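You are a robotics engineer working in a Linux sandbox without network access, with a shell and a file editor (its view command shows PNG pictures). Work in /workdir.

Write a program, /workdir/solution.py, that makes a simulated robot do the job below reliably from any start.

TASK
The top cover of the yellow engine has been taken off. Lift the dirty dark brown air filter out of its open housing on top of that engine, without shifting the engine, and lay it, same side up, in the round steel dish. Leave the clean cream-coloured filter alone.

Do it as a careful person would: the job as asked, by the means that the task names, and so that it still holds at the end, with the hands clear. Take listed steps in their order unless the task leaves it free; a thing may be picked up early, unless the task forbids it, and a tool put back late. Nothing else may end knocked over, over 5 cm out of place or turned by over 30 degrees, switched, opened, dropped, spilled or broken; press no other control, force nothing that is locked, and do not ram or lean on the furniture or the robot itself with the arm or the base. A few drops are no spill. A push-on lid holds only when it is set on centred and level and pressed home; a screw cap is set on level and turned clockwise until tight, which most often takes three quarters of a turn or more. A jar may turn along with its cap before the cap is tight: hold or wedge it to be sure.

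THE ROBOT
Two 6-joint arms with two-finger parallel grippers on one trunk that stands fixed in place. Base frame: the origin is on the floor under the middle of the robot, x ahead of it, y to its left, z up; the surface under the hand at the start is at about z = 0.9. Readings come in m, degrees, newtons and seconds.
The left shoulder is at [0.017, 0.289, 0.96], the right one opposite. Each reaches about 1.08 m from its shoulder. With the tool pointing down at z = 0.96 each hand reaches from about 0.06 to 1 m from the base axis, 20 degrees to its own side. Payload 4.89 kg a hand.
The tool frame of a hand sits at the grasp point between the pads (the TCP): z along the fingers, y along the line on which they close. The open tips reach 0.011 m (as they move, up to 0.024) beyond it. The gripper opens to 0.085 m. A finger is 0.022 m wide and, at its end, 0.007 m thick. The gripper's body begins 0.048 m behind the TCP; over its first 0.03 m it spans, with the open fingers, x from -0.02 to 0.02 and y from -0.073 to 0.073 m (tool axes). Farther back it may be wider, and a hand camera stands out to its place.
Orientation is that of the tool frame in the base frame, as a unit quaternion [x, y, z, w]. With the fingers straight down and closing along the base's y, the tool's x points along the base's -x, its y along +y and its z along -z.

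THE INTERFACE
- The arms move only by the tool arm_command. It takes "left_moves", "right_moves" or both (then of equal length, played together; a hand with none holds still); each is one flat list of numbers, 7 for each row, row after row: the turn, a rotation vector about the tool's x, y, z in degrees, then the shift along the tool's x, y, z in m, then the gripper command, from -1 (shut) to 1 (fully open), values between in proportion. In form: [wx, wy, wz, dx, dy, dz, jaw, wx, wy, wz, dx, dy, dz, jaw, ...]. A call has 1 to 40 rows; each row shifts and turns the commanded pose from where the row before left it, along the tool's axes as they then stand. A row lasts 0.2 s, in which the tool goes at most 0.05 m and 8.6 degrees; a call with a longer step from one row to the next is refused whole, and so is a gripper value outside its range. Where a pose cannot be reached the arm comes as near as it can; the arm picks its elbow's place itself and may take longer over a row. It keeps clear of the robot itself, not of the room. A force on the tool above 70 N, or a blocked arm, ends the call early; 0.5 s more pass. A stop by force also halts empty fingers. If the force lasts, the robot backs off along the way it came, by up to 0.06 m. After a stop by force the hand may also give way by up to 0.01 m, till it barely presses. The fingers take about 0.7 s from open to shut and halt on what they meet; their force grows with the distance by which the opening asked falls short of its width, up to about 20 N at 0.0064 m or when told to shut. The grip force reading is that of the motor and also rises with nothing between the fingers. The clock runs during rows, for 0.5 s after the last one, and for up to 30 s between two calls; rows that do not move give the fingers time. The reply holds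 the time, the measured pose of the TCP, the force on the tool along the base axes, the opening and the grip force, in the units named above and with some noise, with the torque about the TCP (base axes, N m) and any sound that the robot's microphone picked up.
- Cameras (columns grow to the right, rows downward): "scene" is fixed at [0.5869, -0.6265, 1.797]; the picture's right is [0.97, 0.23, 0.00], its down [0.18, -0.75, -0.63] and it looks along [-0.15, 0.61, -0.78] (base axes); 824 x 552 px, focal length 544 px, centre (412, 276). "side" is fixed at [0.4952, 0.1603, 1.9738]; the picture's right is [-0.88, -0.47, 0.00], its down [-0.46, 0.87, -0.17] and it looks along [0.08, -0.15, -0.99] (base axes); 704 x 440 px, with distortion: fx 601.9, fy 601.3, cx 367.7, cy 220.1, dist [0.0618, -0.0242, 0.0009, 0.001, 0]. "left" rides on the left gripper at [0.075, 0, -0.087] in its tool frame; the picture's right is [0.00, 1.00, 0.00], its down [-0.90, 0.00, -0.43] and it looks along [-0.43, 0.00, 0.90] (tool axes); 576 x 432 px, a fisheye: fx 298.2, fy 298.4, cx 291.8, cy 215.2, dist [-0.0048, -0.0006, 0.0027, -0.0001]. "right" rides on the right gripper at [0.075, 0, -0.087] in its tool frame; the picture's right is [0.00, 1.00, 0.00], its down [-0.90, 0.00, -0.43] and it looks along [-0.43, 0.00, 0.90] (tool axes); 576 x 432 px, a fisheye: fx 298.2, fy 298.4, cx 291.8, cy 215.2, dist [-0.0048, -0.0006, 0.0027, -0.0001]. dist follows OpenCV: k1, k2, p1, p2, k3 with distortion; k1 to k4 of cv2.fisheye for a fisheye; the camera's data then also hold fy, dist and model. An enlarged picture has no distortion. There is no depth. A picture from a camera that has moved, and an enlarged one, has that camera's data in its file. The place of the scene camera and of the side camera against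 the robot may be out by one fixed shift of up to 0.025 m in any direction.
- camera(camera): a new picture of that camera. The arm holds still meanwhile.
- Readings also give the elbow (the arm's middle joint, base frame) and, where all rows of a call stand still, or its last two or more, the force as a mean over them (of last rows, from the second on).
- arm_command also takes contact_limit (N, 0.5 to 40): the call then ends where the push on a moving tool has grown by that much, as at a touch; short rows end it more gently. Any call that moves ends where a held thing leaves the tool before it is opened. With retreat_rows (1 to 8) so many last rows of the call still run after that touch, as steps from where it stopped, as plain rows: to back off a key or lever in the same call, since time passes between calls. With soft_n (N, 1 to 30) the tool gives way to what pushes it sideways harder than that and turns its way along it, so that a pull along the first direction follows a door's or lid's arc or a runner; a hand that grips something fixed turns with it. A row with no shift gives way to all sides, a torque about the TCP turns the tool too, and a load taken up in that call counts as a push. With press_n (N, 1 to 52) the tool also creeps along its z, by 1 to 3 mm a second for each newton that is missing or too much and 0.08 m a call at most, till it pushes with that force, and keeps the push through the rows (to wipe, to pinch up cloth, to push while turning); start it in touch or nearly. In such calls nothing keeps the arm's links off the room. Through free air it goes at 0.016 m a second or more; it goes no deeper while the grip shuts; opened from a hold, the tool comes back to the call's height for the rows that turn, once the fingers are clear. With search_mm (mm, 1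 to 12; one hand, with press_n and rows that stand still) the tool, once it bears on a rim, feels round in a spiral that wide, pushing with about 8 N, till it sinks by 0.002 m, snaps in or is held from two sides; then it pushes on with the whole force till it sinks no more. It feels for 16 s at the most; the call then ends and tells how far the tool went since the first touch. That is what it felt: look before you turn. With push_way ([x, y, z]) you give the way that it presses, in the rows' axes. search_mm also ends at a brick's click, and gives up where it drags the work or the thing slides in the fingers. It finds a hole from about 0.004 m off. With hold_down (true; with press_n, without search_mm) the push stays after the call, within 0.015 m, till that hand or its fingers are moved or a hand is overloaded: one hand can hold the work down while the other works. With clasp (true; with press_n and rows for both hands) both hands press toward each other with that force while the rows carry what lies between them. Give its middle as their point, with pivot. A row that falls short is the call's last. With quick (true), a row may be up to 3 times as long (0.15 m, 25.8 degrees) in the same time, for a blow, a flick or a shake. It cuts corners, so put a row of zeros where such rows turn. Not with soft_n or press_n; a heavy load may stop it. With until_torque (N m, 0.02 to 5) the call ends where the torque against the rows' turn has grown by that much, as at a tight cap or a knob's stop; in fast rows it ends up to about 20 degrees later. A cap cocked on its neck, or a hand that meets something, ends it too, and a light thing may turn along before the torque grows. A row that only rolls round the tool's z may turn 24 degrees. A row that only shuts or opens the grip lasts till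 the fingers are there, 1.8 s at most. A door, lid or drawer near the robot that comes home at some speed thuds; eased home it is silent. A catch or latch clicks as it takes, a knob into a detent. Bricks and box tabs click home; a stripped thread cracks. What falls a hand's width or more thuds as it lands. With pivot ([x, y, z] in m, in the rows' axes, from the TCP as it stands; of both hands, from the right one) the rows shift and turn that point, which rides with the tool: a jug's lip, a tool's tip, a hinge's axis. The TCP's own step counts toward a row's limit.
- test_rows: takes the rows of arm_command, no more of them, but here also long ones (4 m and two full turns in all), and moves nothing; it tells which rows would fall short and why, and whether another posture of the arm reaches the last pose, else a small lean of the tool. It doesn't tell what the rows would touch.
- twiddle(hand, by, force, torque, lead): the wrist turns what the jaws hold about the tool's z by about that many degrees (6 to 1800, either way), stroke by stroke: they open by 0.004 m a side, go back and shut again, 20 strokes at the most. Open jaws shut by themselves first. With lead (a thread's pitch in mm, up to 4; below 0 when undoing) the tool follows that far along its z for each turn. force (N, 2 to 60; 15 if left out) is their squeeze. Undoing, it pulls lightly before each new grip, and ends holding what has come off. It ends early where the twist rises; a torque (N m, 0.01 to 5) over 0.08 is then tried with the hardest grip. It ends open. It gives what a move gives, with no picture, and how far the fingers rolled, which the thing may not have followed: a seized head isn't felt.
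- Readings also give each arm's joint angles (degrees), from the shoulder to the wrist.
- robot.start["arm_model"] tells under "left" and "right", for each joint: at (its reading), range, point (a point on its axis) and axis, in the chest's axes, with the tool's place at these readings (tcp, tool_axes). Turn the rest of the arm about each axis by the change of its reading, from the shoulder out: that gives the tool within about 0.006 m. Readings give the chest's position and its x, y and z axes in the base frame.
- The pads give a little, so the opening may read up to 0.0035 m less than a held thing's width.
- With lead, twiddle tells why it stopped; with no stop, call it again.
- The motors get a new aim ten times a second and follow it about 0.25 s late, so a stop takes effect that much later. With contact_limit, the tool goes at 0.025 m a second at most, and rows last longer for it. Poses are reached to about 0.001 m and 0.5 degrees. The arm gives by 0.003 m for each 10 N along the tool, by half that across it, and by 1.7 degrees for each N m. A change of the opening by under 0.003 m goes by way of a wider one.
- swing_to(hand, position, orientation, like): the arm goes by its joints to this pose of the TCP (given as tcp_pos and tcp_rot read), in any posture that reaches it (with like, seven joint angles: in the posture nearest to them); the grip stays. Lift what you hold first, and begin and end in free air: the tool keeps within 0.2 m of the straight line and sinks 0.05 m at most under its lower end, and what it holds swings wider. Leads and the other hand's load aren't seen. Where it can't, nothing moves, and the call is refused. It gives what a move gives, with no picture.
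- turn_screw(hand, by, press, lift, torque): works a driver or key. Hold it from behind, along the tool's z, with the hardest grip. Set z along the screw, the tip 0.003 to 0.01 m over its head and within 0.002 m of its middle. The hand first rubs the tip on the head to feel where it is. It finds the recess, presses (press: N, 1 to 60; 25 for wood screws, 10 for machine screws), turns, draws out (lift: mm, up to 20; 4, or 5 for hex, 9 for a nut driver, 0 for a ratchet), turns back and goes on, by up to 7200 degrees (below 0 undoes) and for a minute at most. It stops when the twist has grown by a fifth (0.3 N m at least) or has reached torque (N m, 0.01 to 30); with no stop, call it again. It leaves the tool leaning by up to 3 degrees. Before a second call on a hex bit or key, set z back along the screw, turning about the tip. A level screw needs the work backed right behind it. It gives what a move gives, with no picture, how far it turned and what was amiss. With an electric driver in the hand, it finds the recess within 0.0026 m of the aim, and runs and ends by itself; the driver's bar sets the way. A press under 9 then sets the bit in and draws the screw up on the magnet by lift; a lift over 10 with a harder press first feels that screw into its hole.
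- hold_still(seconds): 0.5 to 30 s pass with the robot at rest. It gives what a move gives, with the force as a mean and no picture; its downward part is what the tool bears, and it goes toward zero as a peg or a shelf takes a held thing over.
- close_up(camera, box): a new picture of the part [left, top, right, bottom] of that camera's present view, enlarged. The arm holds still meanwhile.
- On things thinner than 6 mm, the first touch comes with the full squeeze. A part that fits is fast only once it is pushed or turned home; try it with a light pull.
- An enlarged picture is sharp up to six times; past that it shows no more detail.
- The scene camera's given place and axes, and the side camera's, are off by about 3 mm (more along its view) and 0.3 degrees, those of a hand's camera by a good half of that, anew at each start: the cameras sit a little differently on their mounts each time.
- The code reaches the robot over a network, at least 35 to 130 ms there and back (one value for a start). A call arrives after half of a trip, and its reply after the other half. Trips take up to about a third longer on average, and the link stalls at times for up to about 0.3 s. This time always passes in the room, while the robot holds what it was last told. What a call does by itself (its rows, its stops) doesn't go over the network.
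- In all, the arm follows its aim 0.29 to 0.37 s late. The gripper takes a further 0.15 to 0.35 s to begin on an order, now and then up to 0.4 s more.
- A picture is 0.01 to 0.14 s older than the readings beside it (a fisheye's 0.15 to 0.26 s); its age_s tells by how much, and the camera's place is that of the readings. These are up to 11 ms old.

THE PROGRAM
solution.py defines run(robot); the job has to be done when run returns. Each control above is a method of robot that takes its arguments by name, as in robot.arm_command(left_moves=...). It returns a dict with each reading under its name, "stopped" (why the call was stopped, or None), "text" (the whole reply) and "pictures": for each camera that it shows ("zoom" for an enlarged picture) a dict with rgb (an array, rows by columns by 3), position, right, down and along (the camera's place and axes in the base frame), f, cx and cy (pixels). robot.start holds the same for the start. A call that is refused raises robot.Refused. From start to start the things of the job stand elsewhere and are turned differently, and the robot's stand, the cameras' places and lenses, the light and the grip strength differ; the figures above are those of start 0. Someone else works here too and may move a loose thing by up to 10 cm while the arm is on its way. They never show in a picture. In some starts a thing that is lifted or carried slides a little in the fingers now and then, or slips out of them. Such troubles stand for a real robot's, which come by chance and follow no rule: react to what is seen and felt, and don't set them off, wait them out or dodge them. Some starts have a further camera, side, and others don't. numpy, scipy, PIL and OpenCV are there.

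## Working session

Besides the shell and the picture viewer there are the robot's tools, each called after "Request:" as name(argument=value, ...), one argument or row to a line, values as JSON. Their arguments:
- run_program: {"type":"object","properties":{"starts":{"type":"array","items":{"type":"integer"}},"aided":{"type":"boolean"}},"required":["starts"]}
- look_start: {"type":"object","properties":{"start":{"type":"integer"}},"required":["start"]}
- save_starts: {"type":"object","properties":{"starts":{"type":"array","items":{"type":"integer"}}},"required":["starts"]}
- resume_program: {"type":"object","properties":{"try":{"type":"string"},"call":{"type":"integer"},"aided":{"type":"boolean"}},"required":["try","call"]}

Start 0 reads:
clock: 0.0
left_tcp_pos: [0.4501, 0.1495, 1.2462]
left_tcp_rot: [0.0, 1.0, 0.0, 0.0]
left_force: [-0.2, 0.1, -1.0]
left_torque: [0.03, 0.02, 0.0]
left_gripper_width: 0.085
left_grasp_force: 0.1
left_joint angles: [18.3, -3.1, 0.0, 77.7, 74.7, 90.0, 18.3]
left_elbow: [0.0355, 0.4188, 1.3835]
right_tcp_pos: [0.3551, -0.1571, 1.2788]
right_tcp_rot: [0.0, 1.0, 0.001, 0.0]
right_force: [-0.6, -0.1, 0.1]
right_torque: [-0.01, -0.03, -0.01]
right_gripper_width: 0.0852
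right_grasp_force: 0.0
right_joint angles: [21.8, -12.6, 0.0, 80.7, 68.2, 89.9, 21.8]
right_elbow: [-0.0293, -0.4496, 1.3753]
chest position: [-0.0001, 0.0001, 0.96]
chest axes: [[1.0, 0.0, 0.0], [0.0, 1.0, 0.0], [0.0, 0.0, 1.0]]
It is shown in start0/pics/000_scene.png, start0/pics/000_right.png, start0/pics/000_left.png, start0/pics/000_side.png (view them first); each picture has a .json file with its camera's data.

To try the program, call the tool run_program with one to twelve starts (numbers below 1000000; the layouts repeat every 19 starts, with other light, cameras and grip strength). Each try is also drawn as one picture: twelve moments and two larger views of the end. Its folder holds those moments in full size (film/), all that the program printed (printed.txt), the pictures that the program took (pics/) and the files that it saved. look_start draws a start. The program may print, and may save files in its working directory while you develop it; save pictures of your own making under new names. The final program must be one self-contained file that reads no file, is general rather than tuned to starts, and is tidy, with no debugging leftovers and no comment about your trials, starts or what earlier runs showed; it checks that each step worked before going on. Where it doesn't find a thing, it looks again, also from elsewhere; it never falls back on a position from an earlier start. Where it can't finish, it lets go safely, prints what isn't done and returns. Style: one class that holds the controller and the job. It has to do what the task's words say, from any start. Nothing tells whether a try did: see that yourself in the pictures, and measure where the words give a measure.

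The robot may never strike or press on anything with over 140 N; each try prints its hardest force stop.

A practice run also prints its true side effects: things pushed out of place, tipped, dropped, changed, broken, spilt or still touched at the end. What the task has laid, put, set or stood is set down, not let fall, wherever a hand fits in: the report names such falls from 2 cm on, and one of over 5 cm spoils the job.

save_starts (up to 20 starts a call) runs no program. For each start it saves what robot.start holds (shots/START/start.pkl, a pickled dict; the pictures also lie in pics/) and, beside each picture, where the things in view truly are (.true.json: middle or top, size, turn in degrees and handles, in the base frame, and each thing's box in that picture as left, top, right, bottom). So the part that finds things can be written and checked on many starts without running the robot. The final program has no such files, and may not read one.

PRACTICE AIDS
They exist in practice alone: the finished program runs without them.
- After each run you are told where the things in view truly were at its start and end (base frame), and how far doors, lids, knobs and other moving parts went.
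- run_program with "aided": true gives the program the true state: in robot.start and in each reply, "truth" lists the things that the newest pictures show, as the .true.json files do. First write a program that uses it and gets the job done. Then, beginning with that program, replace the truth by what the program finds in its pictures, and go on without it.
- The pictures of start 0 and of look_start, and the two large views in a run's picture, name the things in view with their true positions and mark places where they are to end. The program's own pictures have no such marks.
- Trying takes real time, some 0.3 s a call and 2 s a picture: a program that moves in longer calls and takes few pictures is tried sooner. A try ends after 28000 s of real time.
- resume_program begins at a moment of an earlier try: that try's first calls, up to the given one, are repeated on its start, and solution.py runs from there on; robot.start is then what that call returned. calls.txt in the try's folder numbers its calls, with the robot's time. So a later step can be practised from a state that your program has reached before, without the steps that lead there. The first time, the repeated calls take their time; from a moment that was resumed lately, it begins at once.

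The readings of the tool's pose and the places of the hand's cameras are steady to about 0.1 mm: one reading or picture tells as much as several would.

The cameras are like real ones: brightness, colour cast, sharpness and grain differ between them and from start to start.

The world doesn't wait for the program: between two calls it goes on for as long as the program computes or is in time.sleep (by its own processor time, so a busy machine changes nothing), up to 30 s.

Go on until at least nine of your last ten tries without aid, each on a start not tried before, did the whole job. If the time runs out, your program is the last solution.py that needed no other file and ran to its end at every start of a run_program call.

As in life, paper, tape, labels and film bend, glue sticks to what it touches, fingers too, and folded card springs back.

```bash
cd /workdir; ls -laR . | head -60; cat start0/pics/*.json; nproc; python3 -V
```

```text
.:
total 16
drwxr-xr-x  4 agent agent 4096 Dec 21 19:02 .
drwxr-xr-x 22 root  root  4096 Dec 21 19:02 ..
drwxr-xr-x  2 agent agent 4096 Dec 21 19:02 pics
drwxr-xr-x  3 agent agent 4096 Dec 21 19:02 start0

./pics:
total 8
drwxr-xr-x 2 agent agent 4096 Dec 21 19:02 .
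drwxr-xr-x 4 agent agent 4096 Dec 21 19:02 ..

./start0:
total 12
drwxr-xr-x 3 agent agent 4096 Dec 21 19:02 .
drwxr-xr-x 4 agent agent 4096 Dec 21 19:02 ..
drwxr-xr-x 2 agent agent 4096 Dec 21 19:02 pics

./start0/pics:
total 1956
drwxr-xr-x 2 agent agent   4096 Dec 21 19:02 .
drwxr-xr-x 3 agent agent   4096 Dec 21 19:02 ..
-rw-r--r-- 1 agent agent    271 Jan  1  1970 000_left.json
-rw-r--r-- 1 agent agent 352416 Jan  1  1970 000_left.png
-rw-r--r-- 1 agent agent    271 Jan  1  1970 000_right.json
-rw-r--r-- 1 agent agent 368567 Jan  1  1970 000_right.png
-rw-r--r-- 1 agent agent    197 Jan  1  1970 000_scene.json
-rw-r--r-- 1 agent agent 759795 Jan  1  1970 000_scene.png
-rw-r--r-- 1 agent agent    276 Jan  1  1970 000_side.json
-rw-r--r-- 1 agent agent 489194 Jan  1  1970 000_side.png
{"position": [0.3756, 0.1492, 1.3338], "right": [0.0002, 1.0, 0.0001], "down": [0.9027, -0.0002, 0.4304], "along": [0.4304, -0.0, -0.9027], "f": 298.2, "cx": 291.8, "cy": 215.2, "fy": 298.4, "dist": [-0.0048, -0.0006, 0.0027, -0.0001], "model": "fisheye", "age_s": 0.239}{"position": [0.2793, -0.1569, 1.3667], "right": [0.0009, 1.0, 0.0028], "down": [0.903, -0.002, 0.4296], "along": [0.4296, 0.0022, -0.903], "f": 298.2, "cx": 291.8, "cy": 215.2, "fy": 298.4, "dist": [-0.0048, -0.0006, 0.0027, -0.0001], "model": "fisheye", "age_s": 0.204}{"position": [0.5869, -0.6265, 1.797], "right": [0.9724, 0.2332, 0.0], "down": [0.1809, -0.7543, -0.6311], "along": [-0.1471, 0.6137, -0.7757], "f": 543.9, "cx": 412.0, "cy": 276.0, "age_s": 0.055}{"position": [0.4952, 0.1603, 1.9738], "right": [-0.8822, -0.4708, 0.0], "down": [-0.4642, 0.8698, -0.1671], "along": [0.0787, -0.1474, -0.9859], "f": 601.9, "cx": 367.7, "cy": 220.1, "fy": 601.3, "dist": [0.0618, -0.0242, 0.0009, 0.001, 0], "model": "radial", "age_s":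 0.024}2
Python 3.13.15
```

View /workdir/start0/pics/000_scene.png

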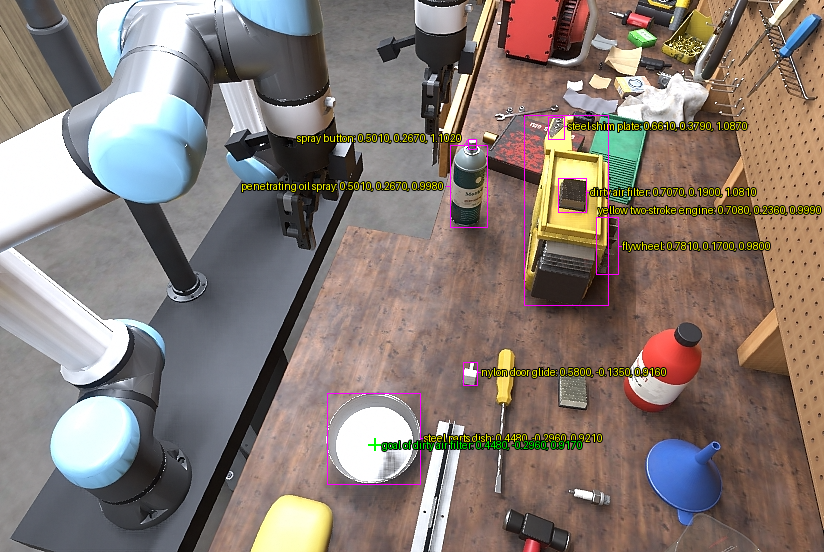

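View /workdir/start0/pics/000_right.png

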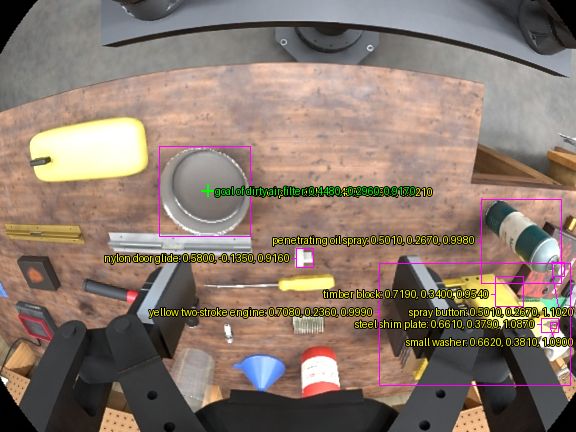

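View /workdir/start0/pics/000_left.png

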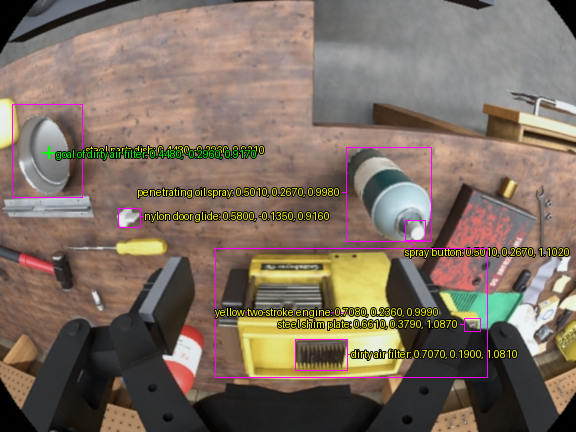

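View /workdir/start0/pics/000_side.png

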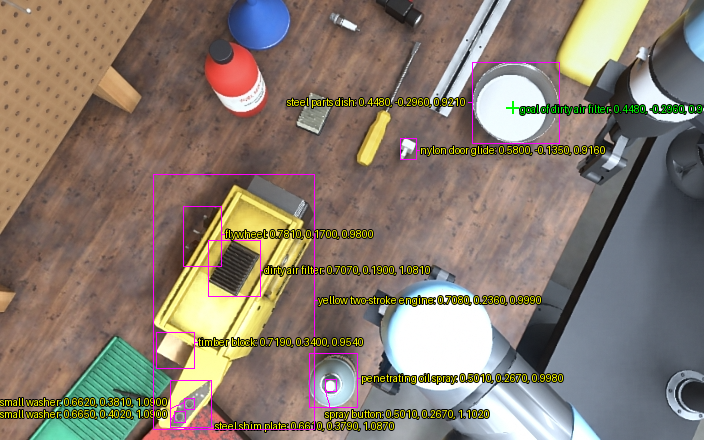

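Request:
save_starts(
  starts=[0,1,2,3,4,5,6,7,8,9,10,11,12,13,14,15,16,17,18,19],
)

```text
shots/0: start.pkl, pics/000_scene.true.json, pics/000_right.true.json, pics/000_left.true.json, pics/000_side.true.json
shots/1: start.pkl, pics/000_scene.true.json, pics/000_right.true.json, pics/000_left.true.json, pics/000_side.true.json
shots/2: start.pkl, pics/000_scene.true.json, pics/000_right.true.json, pics/000_left.true.json, pics/000_side.true.json
shots/3: start.pkl, pics/000_scene.true.json, pics/000_right.true.json, pics/000_left.true.json, pics/000_side.true.json
shots/4: start.pkl, pics/000_scene.true.json, pics/000_right.true.json, pics/000_left.true.json, pics/000_side.true.json
shots/5: start.pkl, pics/000_scene.true.json, pics/000_right.true.json, pics/000_left.true.json, pics/000_side.true.json
shots/6: start.pkl, pics/000_scene.true.json, pics/000_right.true.json, pics/000_left.true.json, pics/000_side.true.json
shots/7: start.pkl, pics/000_scene.true.json, pics/000_right.true.json, pics/000_left.true.json, pics/000_side.true.json
shots/8: start.pkl, pics/000_scene.true.json, pics/000_right.true.json, pics/000_left.true.json, pics/000_side.true.json
shots/9: start.pkl, pics/000_scene.true.json, pics/000_right.true.json, pics/000_left.true.json, pics/000_side.true.json
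shots/10: start.pkl, pics/000_scene.true.json, pics/000_right.true.json, pics/000_left.true.json, pics/000_side.true.json
shots/11: start.pkl, pics/000_scene.true.json, pics/000_right.true.json, pics/000_left.true.json, pics/000_side.true.json
shots/12: start.pkl, pics/000_scene.true.json, pics/000_right.true.json, pics/000_left.true.json, pics/000_side.true.json
shots/13: start.pkl, pics/000_scene.true.json, pics/000_right.true.json, pics/000_left.true.json, pics/000_side.true.json
shots/14: start.pkl, pics/000_scene.true.json, pics/000_right.true.json, pics/000_left.true.json, pics/000_side.true.json
shots/15: start.pkl, pics/000_scene.true.json, pics/000_right.true.json, pics/000_left.true.json, pics/000_side.true.json
shots/16: start.pkl, pics/000_scene.true.json, pics/000_right.true.json, pics/000_left.true.json, pics/000_side.true.json
shots/17: start.pkl, pics/000_scene.true.json, pics/000_right.true.json, pics/000_left.true.json, pics/000_side.true.json
shots/18: start.pkl, pics/000_scene.true.json, pics/000_right.true.json, pics/000_left.true.json, pics/000_side.true.json
shots/19: start.pkl, pics/000_scene.true.json, pics/000_right.true.json, pics/000_left.true.json, pics/000_side.true.json
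```

```bash
cd /workdir; ls shots/0 shots/0/pics; cat shots/0/pics/000_scene.true.json; echo; python3 -c "
import pickle
d=pickle.load(open('shots/0/start.pkl','rb'))
for k,v in d.items():
    if k=='pictures':
        for c,p in v.items(): print(c,{a:(b.shape if a=='rgb' else b) for a,b in p.items()})
    else: print(k,repr(v))
"
```

```text
shots/0:
pics
start.pkl

shots/0/pics:
000_left.json
000_left.png
000_left.true.json
000_right.json
000_right.png
000_right.true.json
000_scene.json
000_scene.png
000_scene.true.json
000_side.json
000_side.png
000_side.true.json
{"time_s": 0.0, "things": [{"name": "dirty air filter", "centre": [0.707, 0.19, 1.081], "size": [0.07, 0.048, 0.02], "yaw": -90.0, "tilt": 0, "foot_top_z": [1.071, 1.091], "box": [558, 178, 586, 212]}, {"name": "steel parts dish", "centre": [0.448, -0.296, 0.921], "size": [0.15, 0.146, 0.042], "yaw": 82.0, "tilt": 0, "foot_top_z": [0.9, 0.942], "box": [327, 393, 420, 484]}, {"name": "spray button", "centre": [0.501, 0.267, 1.102], "handles": [[0.501, 0.267, 1.109]], "moves": "slides", "axis": [0.0, 0.0, -1.0], "now": -0.0, "shut_open": [0.0, 0.003], "box": [468, 139, 476, 149]}, {"name": "penetrating oil spray", "centre": [0.501, 0.267, 0.998], "size": [0.067, 0.067, 0.197], "yaw": -28.0, "tilt": 0, "foot_top_z": [0.9, 1.097], "box": [450, 145, 487, 227]}, {"name": "small washer", "centre": [0.662, 0.381, 1.09], "size": [0.014, 0.014, 0.003], "yaw": -90.0, "tilt": 0, "foot_top_z": [1.088, 1.091]}, {"name": "steel shim plate", "centre": [0.661, 0.379, 1.087], "size": [0.079, 0.029, 0.002], "yaw": -90.0, "tilt": 0, "foot_top_z": [1.086, 1.088], "box": [548, 117, 564, 139]}, {"name": "small washer", "centre": [0.665, 0.402, 1.09], "size": [0.014, 0.014, 0.003], "yaw": -90.0, "tilt": 0, "foot_top_z": [1.088, 1.091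]}, {"name": "yellow two-stroke engine", "centre": [0.708, 0.236, 0.999], "size": [0.382, 0.134, 0.199], "yaw": -90.0, "tilt": 0, "foot_top_z": [0.9, 1.099], "box": [524, 115, 608, 305]}, {"name": "flywheel", "centre": [0.781, 0.17, 0.98], "moves": "turns", "axis": [1.0, 0.0, 0.0], "pivot": [0.78, 0.17, 0.98], "now": -0.0, "shut_open": [0.0, 360.0], "box": [596, 217, 618, 274]}, {"name": "nylon door glide", "centre": [0.58, -0.135, 0.916], "size": [0.032, 0.022, 0.03], "yaw": -90.0, "tilt": 90, "foot_top_z": [0.9, 0.932], "box": [463, 362, 477, 385]}, {"name": "timber block", "centre": [0.719, 0.34, 0.954], "size": [0.038, 0.089, 0.109], "yaw": -90.0, "tilt": 0, "foot_top_z": [0.9, 1.009]}]}
stopped None
text 'clock: 0.0\nleft_tcp_pos: [0.4501, 0.1495, 1.2462]\nleft_tcp_rot: [0.0, 1.0, 0.0, 0.0]\nleft_force: [-0.2, 0.1, -1.0]\nleft_torque: [0.03, 0.02, 0.0]\nleft_gripper_width: 0.085\nleft_grasp_force: 0.1\nleft_joint angles: [18.3, -3.1, 0.0, 77.7, 74.7, 90.0, 18.3]\nleft_elbow: [0.0355, 0.4188, 1.3835]\nright_tcp_pos: [0.3551, -0.1571, 1.2788]\nright_tcp_rot: [0.0, 1.0, 0.001, 0.0]\nright_force: [-0.6, -0.1, 0.1]\nright_torque: [-0.01, -0.03, -0.01]\nright_gripper_width: 0.0852\nright_grasp_force: 0.0\nright_joint angles: [21.8, -12.6, 0.0, 80.7, 68.2, 89.9, 21.8]\nright_elbow: [-0.0293, -0.4496, 1.3753]\nchest position: [-0.0001, 0.0001, 0.96]\nchest axes: [[1.0, 0.0, 0.0], [0.0, 1.0, 0.0], [0.0, 0.0, 1.0]]'
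clock 0.0
left_tcp_pos [0.4501, 0.1495, 1.2462]
left_tcp_rot [0.0, 1.0, 0.0, 0.0]
left_force [-0.2, 0.1, -1.0]
left_torque [0.03, 0.02, 0.0]
left_gripper_width 0.085
left_grasp_force 0.1
left_joint angles [18.3, -3.1, 0.0, 77.7, 74.7, 90.0, 18.3]
left_elbow [0.0355, 0.4188, 1.3835]
right_tcp_pos [0.3551, -0.1571, 1.2788]
right_tcp_rot [0.0, 1.0, 0.001, 0.0]
right_force [-0.6, -0.1, 0.1]
right_torque [-0.01, -0.03, -0.01]
right_gripper_width 0.0852
right_grasp_force 0.0
right_joint angles [21.8, -12.6, 0.0, 80.7, 68.2, 89.9, 21.8]
right_elbow [-0.0293, -0.4496, 1.3753]
chest position [-0.0001, 0.0001, 0.96]
chest axes [[1.0, 0.0, 0.0], [0.0, 1.0, 0.0], [0.0, 0.0, 1.0]]
scene {'position': array([ 0.5869, -0.6265,  1.797 ]), 'right': array([0.9724, 0.2332, 0.    ]), 'down': array([ 0.1809, -0.7543, -0.6311]), 'along': array([-0.1471,  0.6137, -0.7757]), 'f': 543.9, 'cx': 412.0, 'cy': 276.0, 'age_s': 0.055, 'rgb': (552, 824, 3)}
right {'position': array([ 0.2793, -0.1569,  1.3667]), 'right': array([9.0e-04, 1.0e+00, 2.8e-03]), 'down': array([ 0.903 , -0.002 ,  0.4296]), 'along': array([ 0.4296,  0.0022, -0.903 ]), 'f': 298.2, 'cx': 291.8, 'cy': 215.2, 'fy': 298.4, 'dist': array([-0.0048, -0.0006,  0.0027, -0.0001]), 'model': 'fisheye', 'age_s': 0.204, 'rgb': (432, 576, 3)}
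left {'position': array([0.3756, 0.1492, 1.3338]), 'right': array([2.e-04, 1.e+00, 1.e-04]), 'down': array([ 9.027e-01, -2.000e-04,  4.304e-01]), 'along': array([ 0.4304, -0.    , -0.9027]), 'f': 298.2, 'cx': 291.8, 'cy': 215.2, 'fy': 298.4, 'dist': array([-0.0048, -0.0006,  0.0027, -0.0001]), 'model': 'fisheye', 'age_s': 0.239, 'rgb': (432, 576, 3)}
side {'position': array([0.4952, 0.1603, 1.9738]), 'right': array([-0.8822, -0.4708,  0.    ]), 'down': array([-0.4642,  0.8698, -0.1671]), 'along': array([ 0.0787, -0.1474, -0.9859]), 'f': 601.9, 'cx': 367.7, 'cy': 220.1, 'fy': 601.3, 'dist': array([ 0.0618, -0.0242,  0.0009,  0.001 ,  0.    ]), 'model': 'radial', 'age_s': 0.024, 'rgb': (440, 704, 3)}
arm_model {'left': {'at': [18.34, -3.06, 0.0, 77.72, 74.69, 89.98, 18.35], 'range': [[-170.0, 170.0], [-95.0, 112.0], [0.0, 0.0], [2.0, 164.0], [-66.0, 273.0], [-170.0, 170.0], [-175.0, 175.0]], 'point': [[0.06, 0.42, 0.0], [0.0166, 0.289, 0.0], [0.0166, 0.289, 0.0], [0.0363, 0.4205, 0.4244], [0.3951, 0.3016, 0.5281], [0.3552, 0.181, 0.5281], [0.4501, 0.1495, 0.4282]], 'axis': [[0.0, 0.0, -1.0], [0.3146, 0.9492, 0.0], [0.0, 0.0, 0.0], [0.3146, 0.9492, 0.0], [-0.3146, -0.9492, 0.0], [0.9492, -0.3146, 0.0005], [-0.0004, 0.0004, 1.0]], 'slides': [False, False, False, False, False, False, False], 'tcp': [0.4502, 0.1494, 0.2861], 'tool_axes': [[-1.0, -0.0002, -0.0004], [-0.0002, 1.0, -0.0004], [0.0004, -0.0004, -1.0]]}, 'right': {'at': [21.82, -12.56, 0.0, 80.69, 68.16, 89.86, 21.85], 'range': [[-170.0, 170.0], [-95.0, 112.0], [0.0, 0.0], [2.0, 164.0], [-66.0, 273.0], [-170.0, 170.0], [-175.0, 175.0]], 'point': [[0.06, -0.42, 0.0], [0.0087, -0.2919, 0.0], [0.0087, -0.2919, 0.0], [-0.0284, -0.4479, 0.4148], [0.3093, -0.3126, 0.5608], [0.2621, -0.1947, 0.5608], [0.3549, -0.1573, 0.4609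]], 'axis': [[0.0, 0.0, 1.0], [-0.3717, 0.9283, 0.0], [0.0, 0.0, 0.0], [-0.3717, 0.9283, 0.0], [0.3717, -0.9283, 0.0], [-0.9283, -0.3717, -0.0006], [-0.0003, 0.0025, -1.0]], 'slides': [False, False, False, False, False, False, False], 'tcp': [0.3549, -0.157, 0.3189], 'tool_axes': [[-1.0, 0.0005, 0.0003], [0.0005, 1.0, 0.0025], [-0.0003, 0.0025, -1.0]]}}
```

```bash
cd /workdir; python3 -c "
import json,pickle,glob
for s in range(20):
    d=pickle.load(open(f'shots/{s}/start.pkl','rb'))
    T={}
    for f in glob.glob(f'shots/{s}/pics/*.true.json'):
        for t in json.load(open(f))['things']: T[t['name']]=t
    print(s,list(d['pictures']),d['left_tcp_pos'],d['right_tcp_pos'],d['chest position'],d['pictures']['scene']['position'], d['pictures']['scene']['rgb'].shape,d['pictures']['left']['rgb'].shape,d['pictures']['left']['f'])
    for n,t in T.items():
        if 'filter' in n or 'dish' in n or 'engine' in n or 'oil' in n: print('    ',n,t['centre'],t['size'],t['yaw'],t['tilt'],t['foot_top_z'])
    print('    ',[n for n in T])
"
python3 -c "
from PIL import Image
for k in range(0,20,4):
    W=Image.new('RGB',(1648,1104))
    for i in range(4):
        W.paste(Image.open(f'shots/{k+i}/pics/000_scene.png'),((i%2)*824,(i//2)*552))
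    W.save(f'pics/sc{k}.png')
"
```

```text
0 ['scene', 'right', 'left', 'side'] [0.4501, 0.1495, 1.2462] [0.3551, -0.1571, 1.2788] [-0.0001, 0.0001, 0.96] [ 0.5869 -0.6265  1.797 ] (552, 824, 3) (432, 576, 3) 298.2
     dirty air filter [0.707, 0.19, 1.081] [0.07, 0.048, 0.02] -90.0 0 [1.071, 1.091]
     steel parts dish [0.448, -0.296, 0.921] [0.15, 0.146, 0.042] 82.0 0 [0.9, 0.942]
     penetrating oil spray [0.501, 0.267, 0.998] [0.067, 0.067, 0.197] -28.0 0 [0.9, 1.097]
     yellow two-stroke engine [0.708, 0.236, 0.999] [0.382, 0.134, 0.199] -90.0 0 [0.9, 1.099]
     ['dirty air filter', 'steel parts dish', 'spray button', 'penetrating oil spray', 'small washer', 'steel shim plate', 'yellow two-stroke engine', 'flywheel', 'nylon door glide', 'timber block']
1 ['scene', 'right', 'left', 'side'] [0.3377, 0.1909, 1.3394] [0.375, -0.1002, 1.2985] [-0.0001, 0.0001, 0.9602] [0.7449 0.4626 1.7759] (552, 824, 3) (432, 576, 3) 298.2
     dirty air filter [0.707, 0.19, 1.081] [0.07, 0.048, 0.02] -90.0 0 [1.071, 1.091]
     steel parts dish [0.378, -0.064, 0.921] [0.15, 0.146, 0.042] 161.0 0 [0.9, 0.942]
     penetrating oil spray [0.501, 0.267, 0.998] [0.067, 0.067, 0.197] -28.0 0 [0.9, 1.097]
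     ['dirty air filter', 'steel parts dish', 'spray button', 'penetrating oil spray', 'nylon door glide']
2 ['scene', 'right', 'left', 'side'] [0.3527, 0.1617, 1.302] [0.3681, -0.1225, 1.3192] [-0.0, 0.0001, 0.9599] [0.8071 0.4076 1.8085] (552, 824, 3) (432, 576, 3) 298.2
     dirty air filter [0.757, 0.19, 1.081] [0.07, 0.048, 0.02] -90.0 0 [1.071, 1.091]
     steel parts dish [0.414, -0.046, 0.921] [0.15, 0.146, 0.042] 94.0 0 [0.9, 0.942]
     penetrating oil spray [0.551, 0.267, 0.998] [0.067, 0.067, 0.197] -28.0 0 [0.9, 1.097]
     ['dirty air filter', 'steel parts dish', 'spray button', 'penetrating oil spray']
3 ['scene', 'right', 'left', 'side'] [0.3388, 0.1892, 1.3105] [0.3838, -0.0558, 1.2461] [-0.0001, -0.0001, 0.96] [ 0.8029 -0.3676  1.735 ] (552, 824, 3) (432, 576, 3) 298.2
     dirty air filter [0.707, 0.19, 1.081] [0.07, 0.048, 0.02] -90.0 0 [1.071, 1.091]
     steel parts dish [0.33, 0.003, 0.921] [0.15, 0.146, 0.042] -61.0 0 [0.9, 0.942]
     penetrating oil spray [0.501, 0.267, 0.998] [0.067, 0.067, 0.197] -28.0 0 [0.9, 1.097]
     ['dirty air filter', 'steel parts dish', 'spray button', 'penetrating oil spray', 'nylon door glide', 'large flat screwdriver', 'small washer', 'steel shim plate']
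4 ['scene', 'right', 'left', 'side'] [0.3319, 0.2007, 1.3214] [0.3686, -0.1215, 1.2666] [0.0001, -0.0001, 0.96] [ 0.875  -0.5348  1.5272] (552, 824, 3) (432, 576, 3) 298.2
     dirty air filter [0.757, 0.19, 1.081] [0.07, 0.048, 0.02] -90.0 0 [1.071, 1.091]
     steel parts dish [0.544, 0.044, 0.921] [0.15, 0.146, 0.042] 51.0 0 [0.9, 0.942]
     penetrating oil spray [0.551, 0.267, 0.998] [0.067, 0.067, 0.197] -28.0 0 [0.9, 1.097]
     ['dirty air filter', 'steel parts dish', 'spray button', 'penetrating oil spray', 'nylon door glide']
5 ['scene', 'right', 'left', 'side'] [0.349, 0.1696, 1.3024] [0.3763, -0.0953, 1.2737] [-0.0001, 0.0001, 0.9602] [0.8481 0.3983 1.796 ] (552, 824, 3) (432, 576, 3) 298.2
     dirty air filter [0.757, 0.19, 1.081] [0.07, 0.048, 0.02] -90.0 0 [1.071, 1.091]
     steel parts dish [0.381, -0.045, 0.921] [0.15, 0.146, 0.042] -149.0 0 [0.9, 0.942]
     penetrating oil spray [0.551, 0.267, 0.998] [0.067, 0.067, 0.197] -28.0 0 [0.9, 1.097]
     ['dirty air filter', 'steel parts dish', 'spray button', 'penetrating oil spray', 'nylon door glide']
6 ['scene', 'right', 'left', 'side'] [0.4612, 0.3186, 1.2459] [0.3814, -0.0687, 1.2459] [-0.0001, -0.0002, 0.9598] [ 0.8107 -0.4724  1.5879] (552, 824, 3) (432, 576, 3) 298.2
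     dirty air filter [0.807, 0.19, 1.081] [0.07, 0.048, 0.02] -90.0 0 [1.071, 1.091]
     steel parts dish [0.584, -0.01, 0.921] [0.15, 0.146, 0.042] -158.0 0 [0.9, 0.942]
     penetrating oil spray [0.601, 0.266, 0.998] [0.067, 0.067, 0.197] -28.0 0 [0.9, 1.097]
     ['dirty air filter', 'steel parts dish', 'spray button', 'penetrating oil spray', 'small washer', 'steel shim plate', 'brass slug']
7 ['scene', 'right', 'left', 'side'] [0.4241, 0.2126, 1.2459] [0.3719, -0.1104, 1.2964] [0.0001, 0.0001, 0.9598] [ 0.7285 -0.9491  1.7455] (552, 824, 3) (432, 576, 3) 298.2
     dirty air filter [0.807, 0.24, 1.081] [0.07, 0.048, 0.02] -90.0 0 [1.071, 1.091]
     steel parts dish [0.495, -0.076, 0.921] [0.15, 0.146, 0.042] 25.0 0 [0.9, 0.942]
     penetrating oil spray [0.601, 0.316, 0.998] [0.067, 0.067, 0.197] -28.0 0 [0.9, 1.097]
     ['dirty air filter', 'steel parts dish', 'spray button', 'penetrating oil spray', 'steel shim plate', 'small washer']
8 ['scene', 'right', 'left', 'side'] [0.3811, 0.074, 1.303] [0.4244, -0.2116, 1.2791] [-0.0002, 0.0001, 0.9599] [ 0.931  -0.6276  1.6862] (552, 824, 3) (432, 576, 3) 298.2
     dirty air filter [0.757, 0.14, 1.081] [0.07, 0.048, 0.02] -90.0 0 [1.071, 1.091]
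     steel parts dish [0.493, -0.33, 0.921] [0.15, 0.146, 0.042] -174.0 0 [0.9, 0.942]
     penetrating oil spray [0.551, 0.217, 0.998] [0.067, 0.067, 0.197] -28.0 0 [0.9, 1.097]
     ['dirty air filter', 'steel parts dish', 'spray button', 'penetrating oil spray', 'nylon door glide']
9 ['scene', 'right', 'left', 'side'] [0.3657, 0.1303, 1.3126] [0.3663, -0.1282, 1.3108] [-0.0001, -0.0001, 0.9601] [0.9082 0.2047 1.8139] (552, 824, 3) (432, 576, 3) 298.2
     dirty air filter [0.757, 0.14, 1.081] [0.07, 0.048, 0.02] -90.0 0 [1.071, 1.091]
     steel parts dish [0.433, -0.09, 0.921] [0.15, 0.146, 0.042] 153.0 0 [0.9, 0.942]
     penetrating oil spray [0.551, 0.217, 0.998] [0.067, 0.067, 0.197] -28.0 0 [0.9, 1.097]
     ['dirty air filter', 'steel parts dish', 'spray button', 'penetrating oil spray']
10 ['scene', 'right', 'left', 'side'] [0.4927, 0.2676, 1.2459] [0.3809, -0.0735, 1.246] [0.0, 0.0002, 0.96] [ 0.6748 -0.411   1.7678] (552, 824, 3) (432, 576, 3) 298.2
     dirty air filter [0.757, 0.19, 1.081] [0.07, 0.048, 0.02] -90.0 0 [1.071, 1.091]
     steel parts dish [0.431, -0.029, 0.921] [0.15, 0.146, 0.042] 112.0 0 [0.9, 0.942]
     penetrating oil spray [0.551, 0.267, 0.998] [0.067, 0.067, 0.197] -28.0 0 [0.9, 1.097]
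     yellow two-stroke engine [0.758, 0.236, 0.999] [0.382, 0.134, 0.199] -90.0 0 [0.9, 1.099]
     engine side cover [0.684, 0.511, 0.919] [0.19, 0.19, 0.039] -15.0 0 [0.9, 0.939]
     ['dirty air filter', 'steel parts dish', 'spray button', 'penetrating oil spray', 'small washer', 'steel shim plate', 'yellow two-stroke engine', 'timber block', 'nylon door glide', 'brass slug', 'flywheel', 'engine side cover']
11 ['scene', 'right', 'left', 'side'] [0.3232, 0.2147, 1.3275] [0.37, -0.1174, 1.268] [0.0, -0.0, 0.96] [0.6717 0.6309 1.6943] (552, 824, 3) (432, 576, 3) 298.2
     dirty air filter [0.807, 0.19, 1.081] [0.07, 0.048, 0.02] -90.0 0 [1.071, 1.091]
     steel parts dish [0.506, -0.005, 0.921] [0.15, 0.146, 0.042] 6.0 0 [0.9, 0.942]
     penetrating oil spray [0.601, 0.266, 0.998] [0.067, 0.067, 0.197] -28.0 0 [0.9, 1.097]
     ['dirty air filter', 'steel parts dish', 'spray button', 'penetrating oil spray']
12 ['scene', 'right', 'left', 'side'] [0.4798, 0.2899, 1.246] [0.3738, -0.1039, 1.27] [0.0002, 0.0, 0.96] [ 0.7109 -0.4736  1.7294] (552, 824, 3) (432, 576, 3) 298.2
     dirty air filter [0.707, 0.19, 1.081] [0.07, 0.048, 0.02] -90.0 0 [1.071, 1.091]
     steel parts dish [0.329, -0.101, 0.921] [0.15, 0.146, 0.042] 152.0 0 [0.9, 0.942]
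     penetrating oil spray [0.501, 0.267, 0.998] [0.067, 0.067, 0.197] -28.0 0 [0.9, 1.097]
     yellow two-stroke engine [0.708, 0.236, 0.999] [0.382, 0.134, 0.199] -90.0 0 [0.9, 1.099]
     engine side cover [0.634, 0.511, 0.919] [0.19, 0.19, 0.039] -15.0 0 [0.9, 0.939]
     ['dirty air filter', 'steel parts dish', 'spray button', 'small washer', 'steel shim plate', 'penetrating oil spray', 'yellow two-stroke engine', 'timber block', 'nylon door glide', 'engine side cover', 'brass slug', 'flywheel', 'large flat screwdriver']
13 ['scene', 'right', 'left', 'side'] [0.3583, 0.6255, 1.3103] [0.3681, -0.1229, 1.2678] [0.0001, 0.0002, 0.96] [0.0284 0.809  2.1488] (552, 824, 3) (432, 576, 3) 298.2
     dirty air filter [0.807, 0.19, 1.081] [0.07, 0.048, 0.02] -90.0 0 [1.071, 1.091]
     steel parts dish [0.454, -0.187, 0.921] [0.15, 0.146, 0.042] -99.0 0 [0.9, 0.942]
     ['dirty air filter', 'steel parts dish']
14 ['scene', 'right', 'left', 'side'] [0.357, 0.152, 1.3146] [0.4372, -0.1832, 1.2457] [0.0001, -0.0002, 0.96] [ 0.7918 -0.5718  1.7235] (552, 824, 3) (432, 576, 3) 298.2
     dirty air filter [0.757, 0.14, 1.081] [0.07, 0.048, 0.02] -90.0 0 [1.071, 1.091]
     steel parts dish [0.47, -0.206, 0.921] [0.15, 0.146, 0.042] -86.0 0 [0.9, 0.942]
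     penetrating oil spray [0.551, 0.217, 0.998] [0.067, 0.067, 0.197] -28.0 0 [0.9, 1.097]
     ['dirty air filter', 'steel parts dish', 'spray button', 'nylon door glide', 'penetrating oil spray', 'large flat screwdriver']
15 ['scene', 'right', 'left', 'side'] [0.4128, 0.2337, 1.2852] [0.3536, -0.16, 1.3003] [0.0, 0.0001, 0.96] [ 0.7043 -0.6506  1.6567] (552, 824, 3) (432, 576, 3) 298.2
     dirty air filter [0.807, 0.19, 1.081] [0.07, 0.048, 0.02] -90.0 0 [1.071, 1.091]
     steel parts dish [0.509, -0.168, 0.921] [0.15, 0.146, 0.042] -167.0 0 [0.9, 0.942]
     penetrating oil spray [0.601, 0.267, 0.998] [0.067, 0.067, 0.197] -28.0 0 [0.9, 1.097]
     ['dirty air filter', 'steel parts dish', 'spray button', 'penetrating oil spray', 'small washer', 'steel shim plate']
16 ['scene', 'right', 'left', 'side'] [0.4215, 0.2173, 1.2671] [0.3611, -0.1421, 1.2818] [0.0001, 0.0, 0.9602] [ 0.5991 -0.5686  1.8293] (552, 824, 3) (432, 576, 3) 298.2
     dirty air filter [0.757, 0.24, 1.081] [0.07, 0.048, 0.02] -90.0 0 [1.071, 1.091]
     steel parts dish [0.454, -0.248, 0.921] [0.15, 0.146, 0.042] 165.0 0 [0.9, 0.942]
     penetrating oil spray [0.551, 0.317, 0.998] [0.067, 0.067, 0.197] -28.0 0 [0.9, 1.097]
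     yellow two-stroke engine [0.758, 0.286, 0.999] [0.382, 0.134, 0.199] -90.0 0 [0.9, 1.099]
     ['dirty air filter', 'steel parts dish', 'spray button', 'penetrating oil spray', 'small washer', 'steel shim plate', 'yellow two-stroke engine']
17 ['scene', 'right', 'left', 'side'] [0.3735, 0.609, 1.273] [0.3583, -0.1495, 1.2763] [0.0002, -0.0002, 0.96] [ 0.8147 -0.457   1.7443] (552, 824, 3) (432, 576, 3) 298.2
     dirty air filter [0.757, 0.14, 1.081] [0.07, 0.048, 0.02] -90.0 0 [1.071, 1.091]
     steel parts dish [0.386, -0.188, 0.921] [0.15, 0.146, 0.042] -45.0 0 [0.9, 0.942]
     ['dirty air filter', 'steel parts dish', 'brass slug', 'flange nut', 'fuel cap', 'spray button']
18 ['scene', 'right', 'left', 'side'] [0.4874, 0.2768, 1.246] [0.3691, -0.1204, 1.3132] [-0.0001, 0.0001, 0.96] [ 0.9283 -0.8631  1.8089] (552, 824, 3) (432, 576, 3) 298.2
     dirty air filter [0.807, 0.19, 1.081] [0.07, 0.048, 0.02] -90.0 0 [1.071, 1.091]
     steel parts dish [0.438, -0.114, 0.921] [0.15, 0.146, 0.042] -120.0 0 [0.9, 0.942]
     penetrating oil spray [0.601, 0.267, 0.998] [0.067, 0.067, 0.197] -28.0 0 [0.9, 1.097]
     yellow two-stroke engine [0.808, 0.236, 0.999] [0.382, 0.134, 0.199] -90.0 0 [0.9, 1.099]
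     ['dirty air filter', 'steel parts dish', 'spray button', 'penetrating oil spray', 'small washer', 'steel shim plate', 'yellow two-stroke engine', 'brass slug', 'timber block']
19 ['scene', 'right', 'left', 'side'] [0.3809, 0.5939, 1.2462] [0.3348, -0.1954, 1.3296] [0.0001, -0.0, 0.96] [0.7166 0.8176 1.7481] (552, 824, 3) (432, 576, 3) 298.2
     dirty air filter [0.707, 0.19, 1.081] [0.07, 0.048, 0.02] -90.0 0 [1.071, 1.091]
     steel parts dish [0.448, -0.296, 0.921] [0.15, 0.146, 0.042] 82.0 0 [0.9, 0.942]
     engine side cover [0.634, 0.511, 0.919] [0.19, 0.19, 0.039] -15.0 0 [0.9, 0.939]
     penetrating oil spray [0.501, 0.267, 0.998] [0.067, 0.067, 0.197] -28.0 0 [0.9, 1.097]
     ['dirty air filter', 'steel parts dish', 'brass slug', 'small washer', 'spray button', 'steel shim plate', 'flange nut', 'engine side cover', 'combination spanner', 'penetrating oil spray']
```

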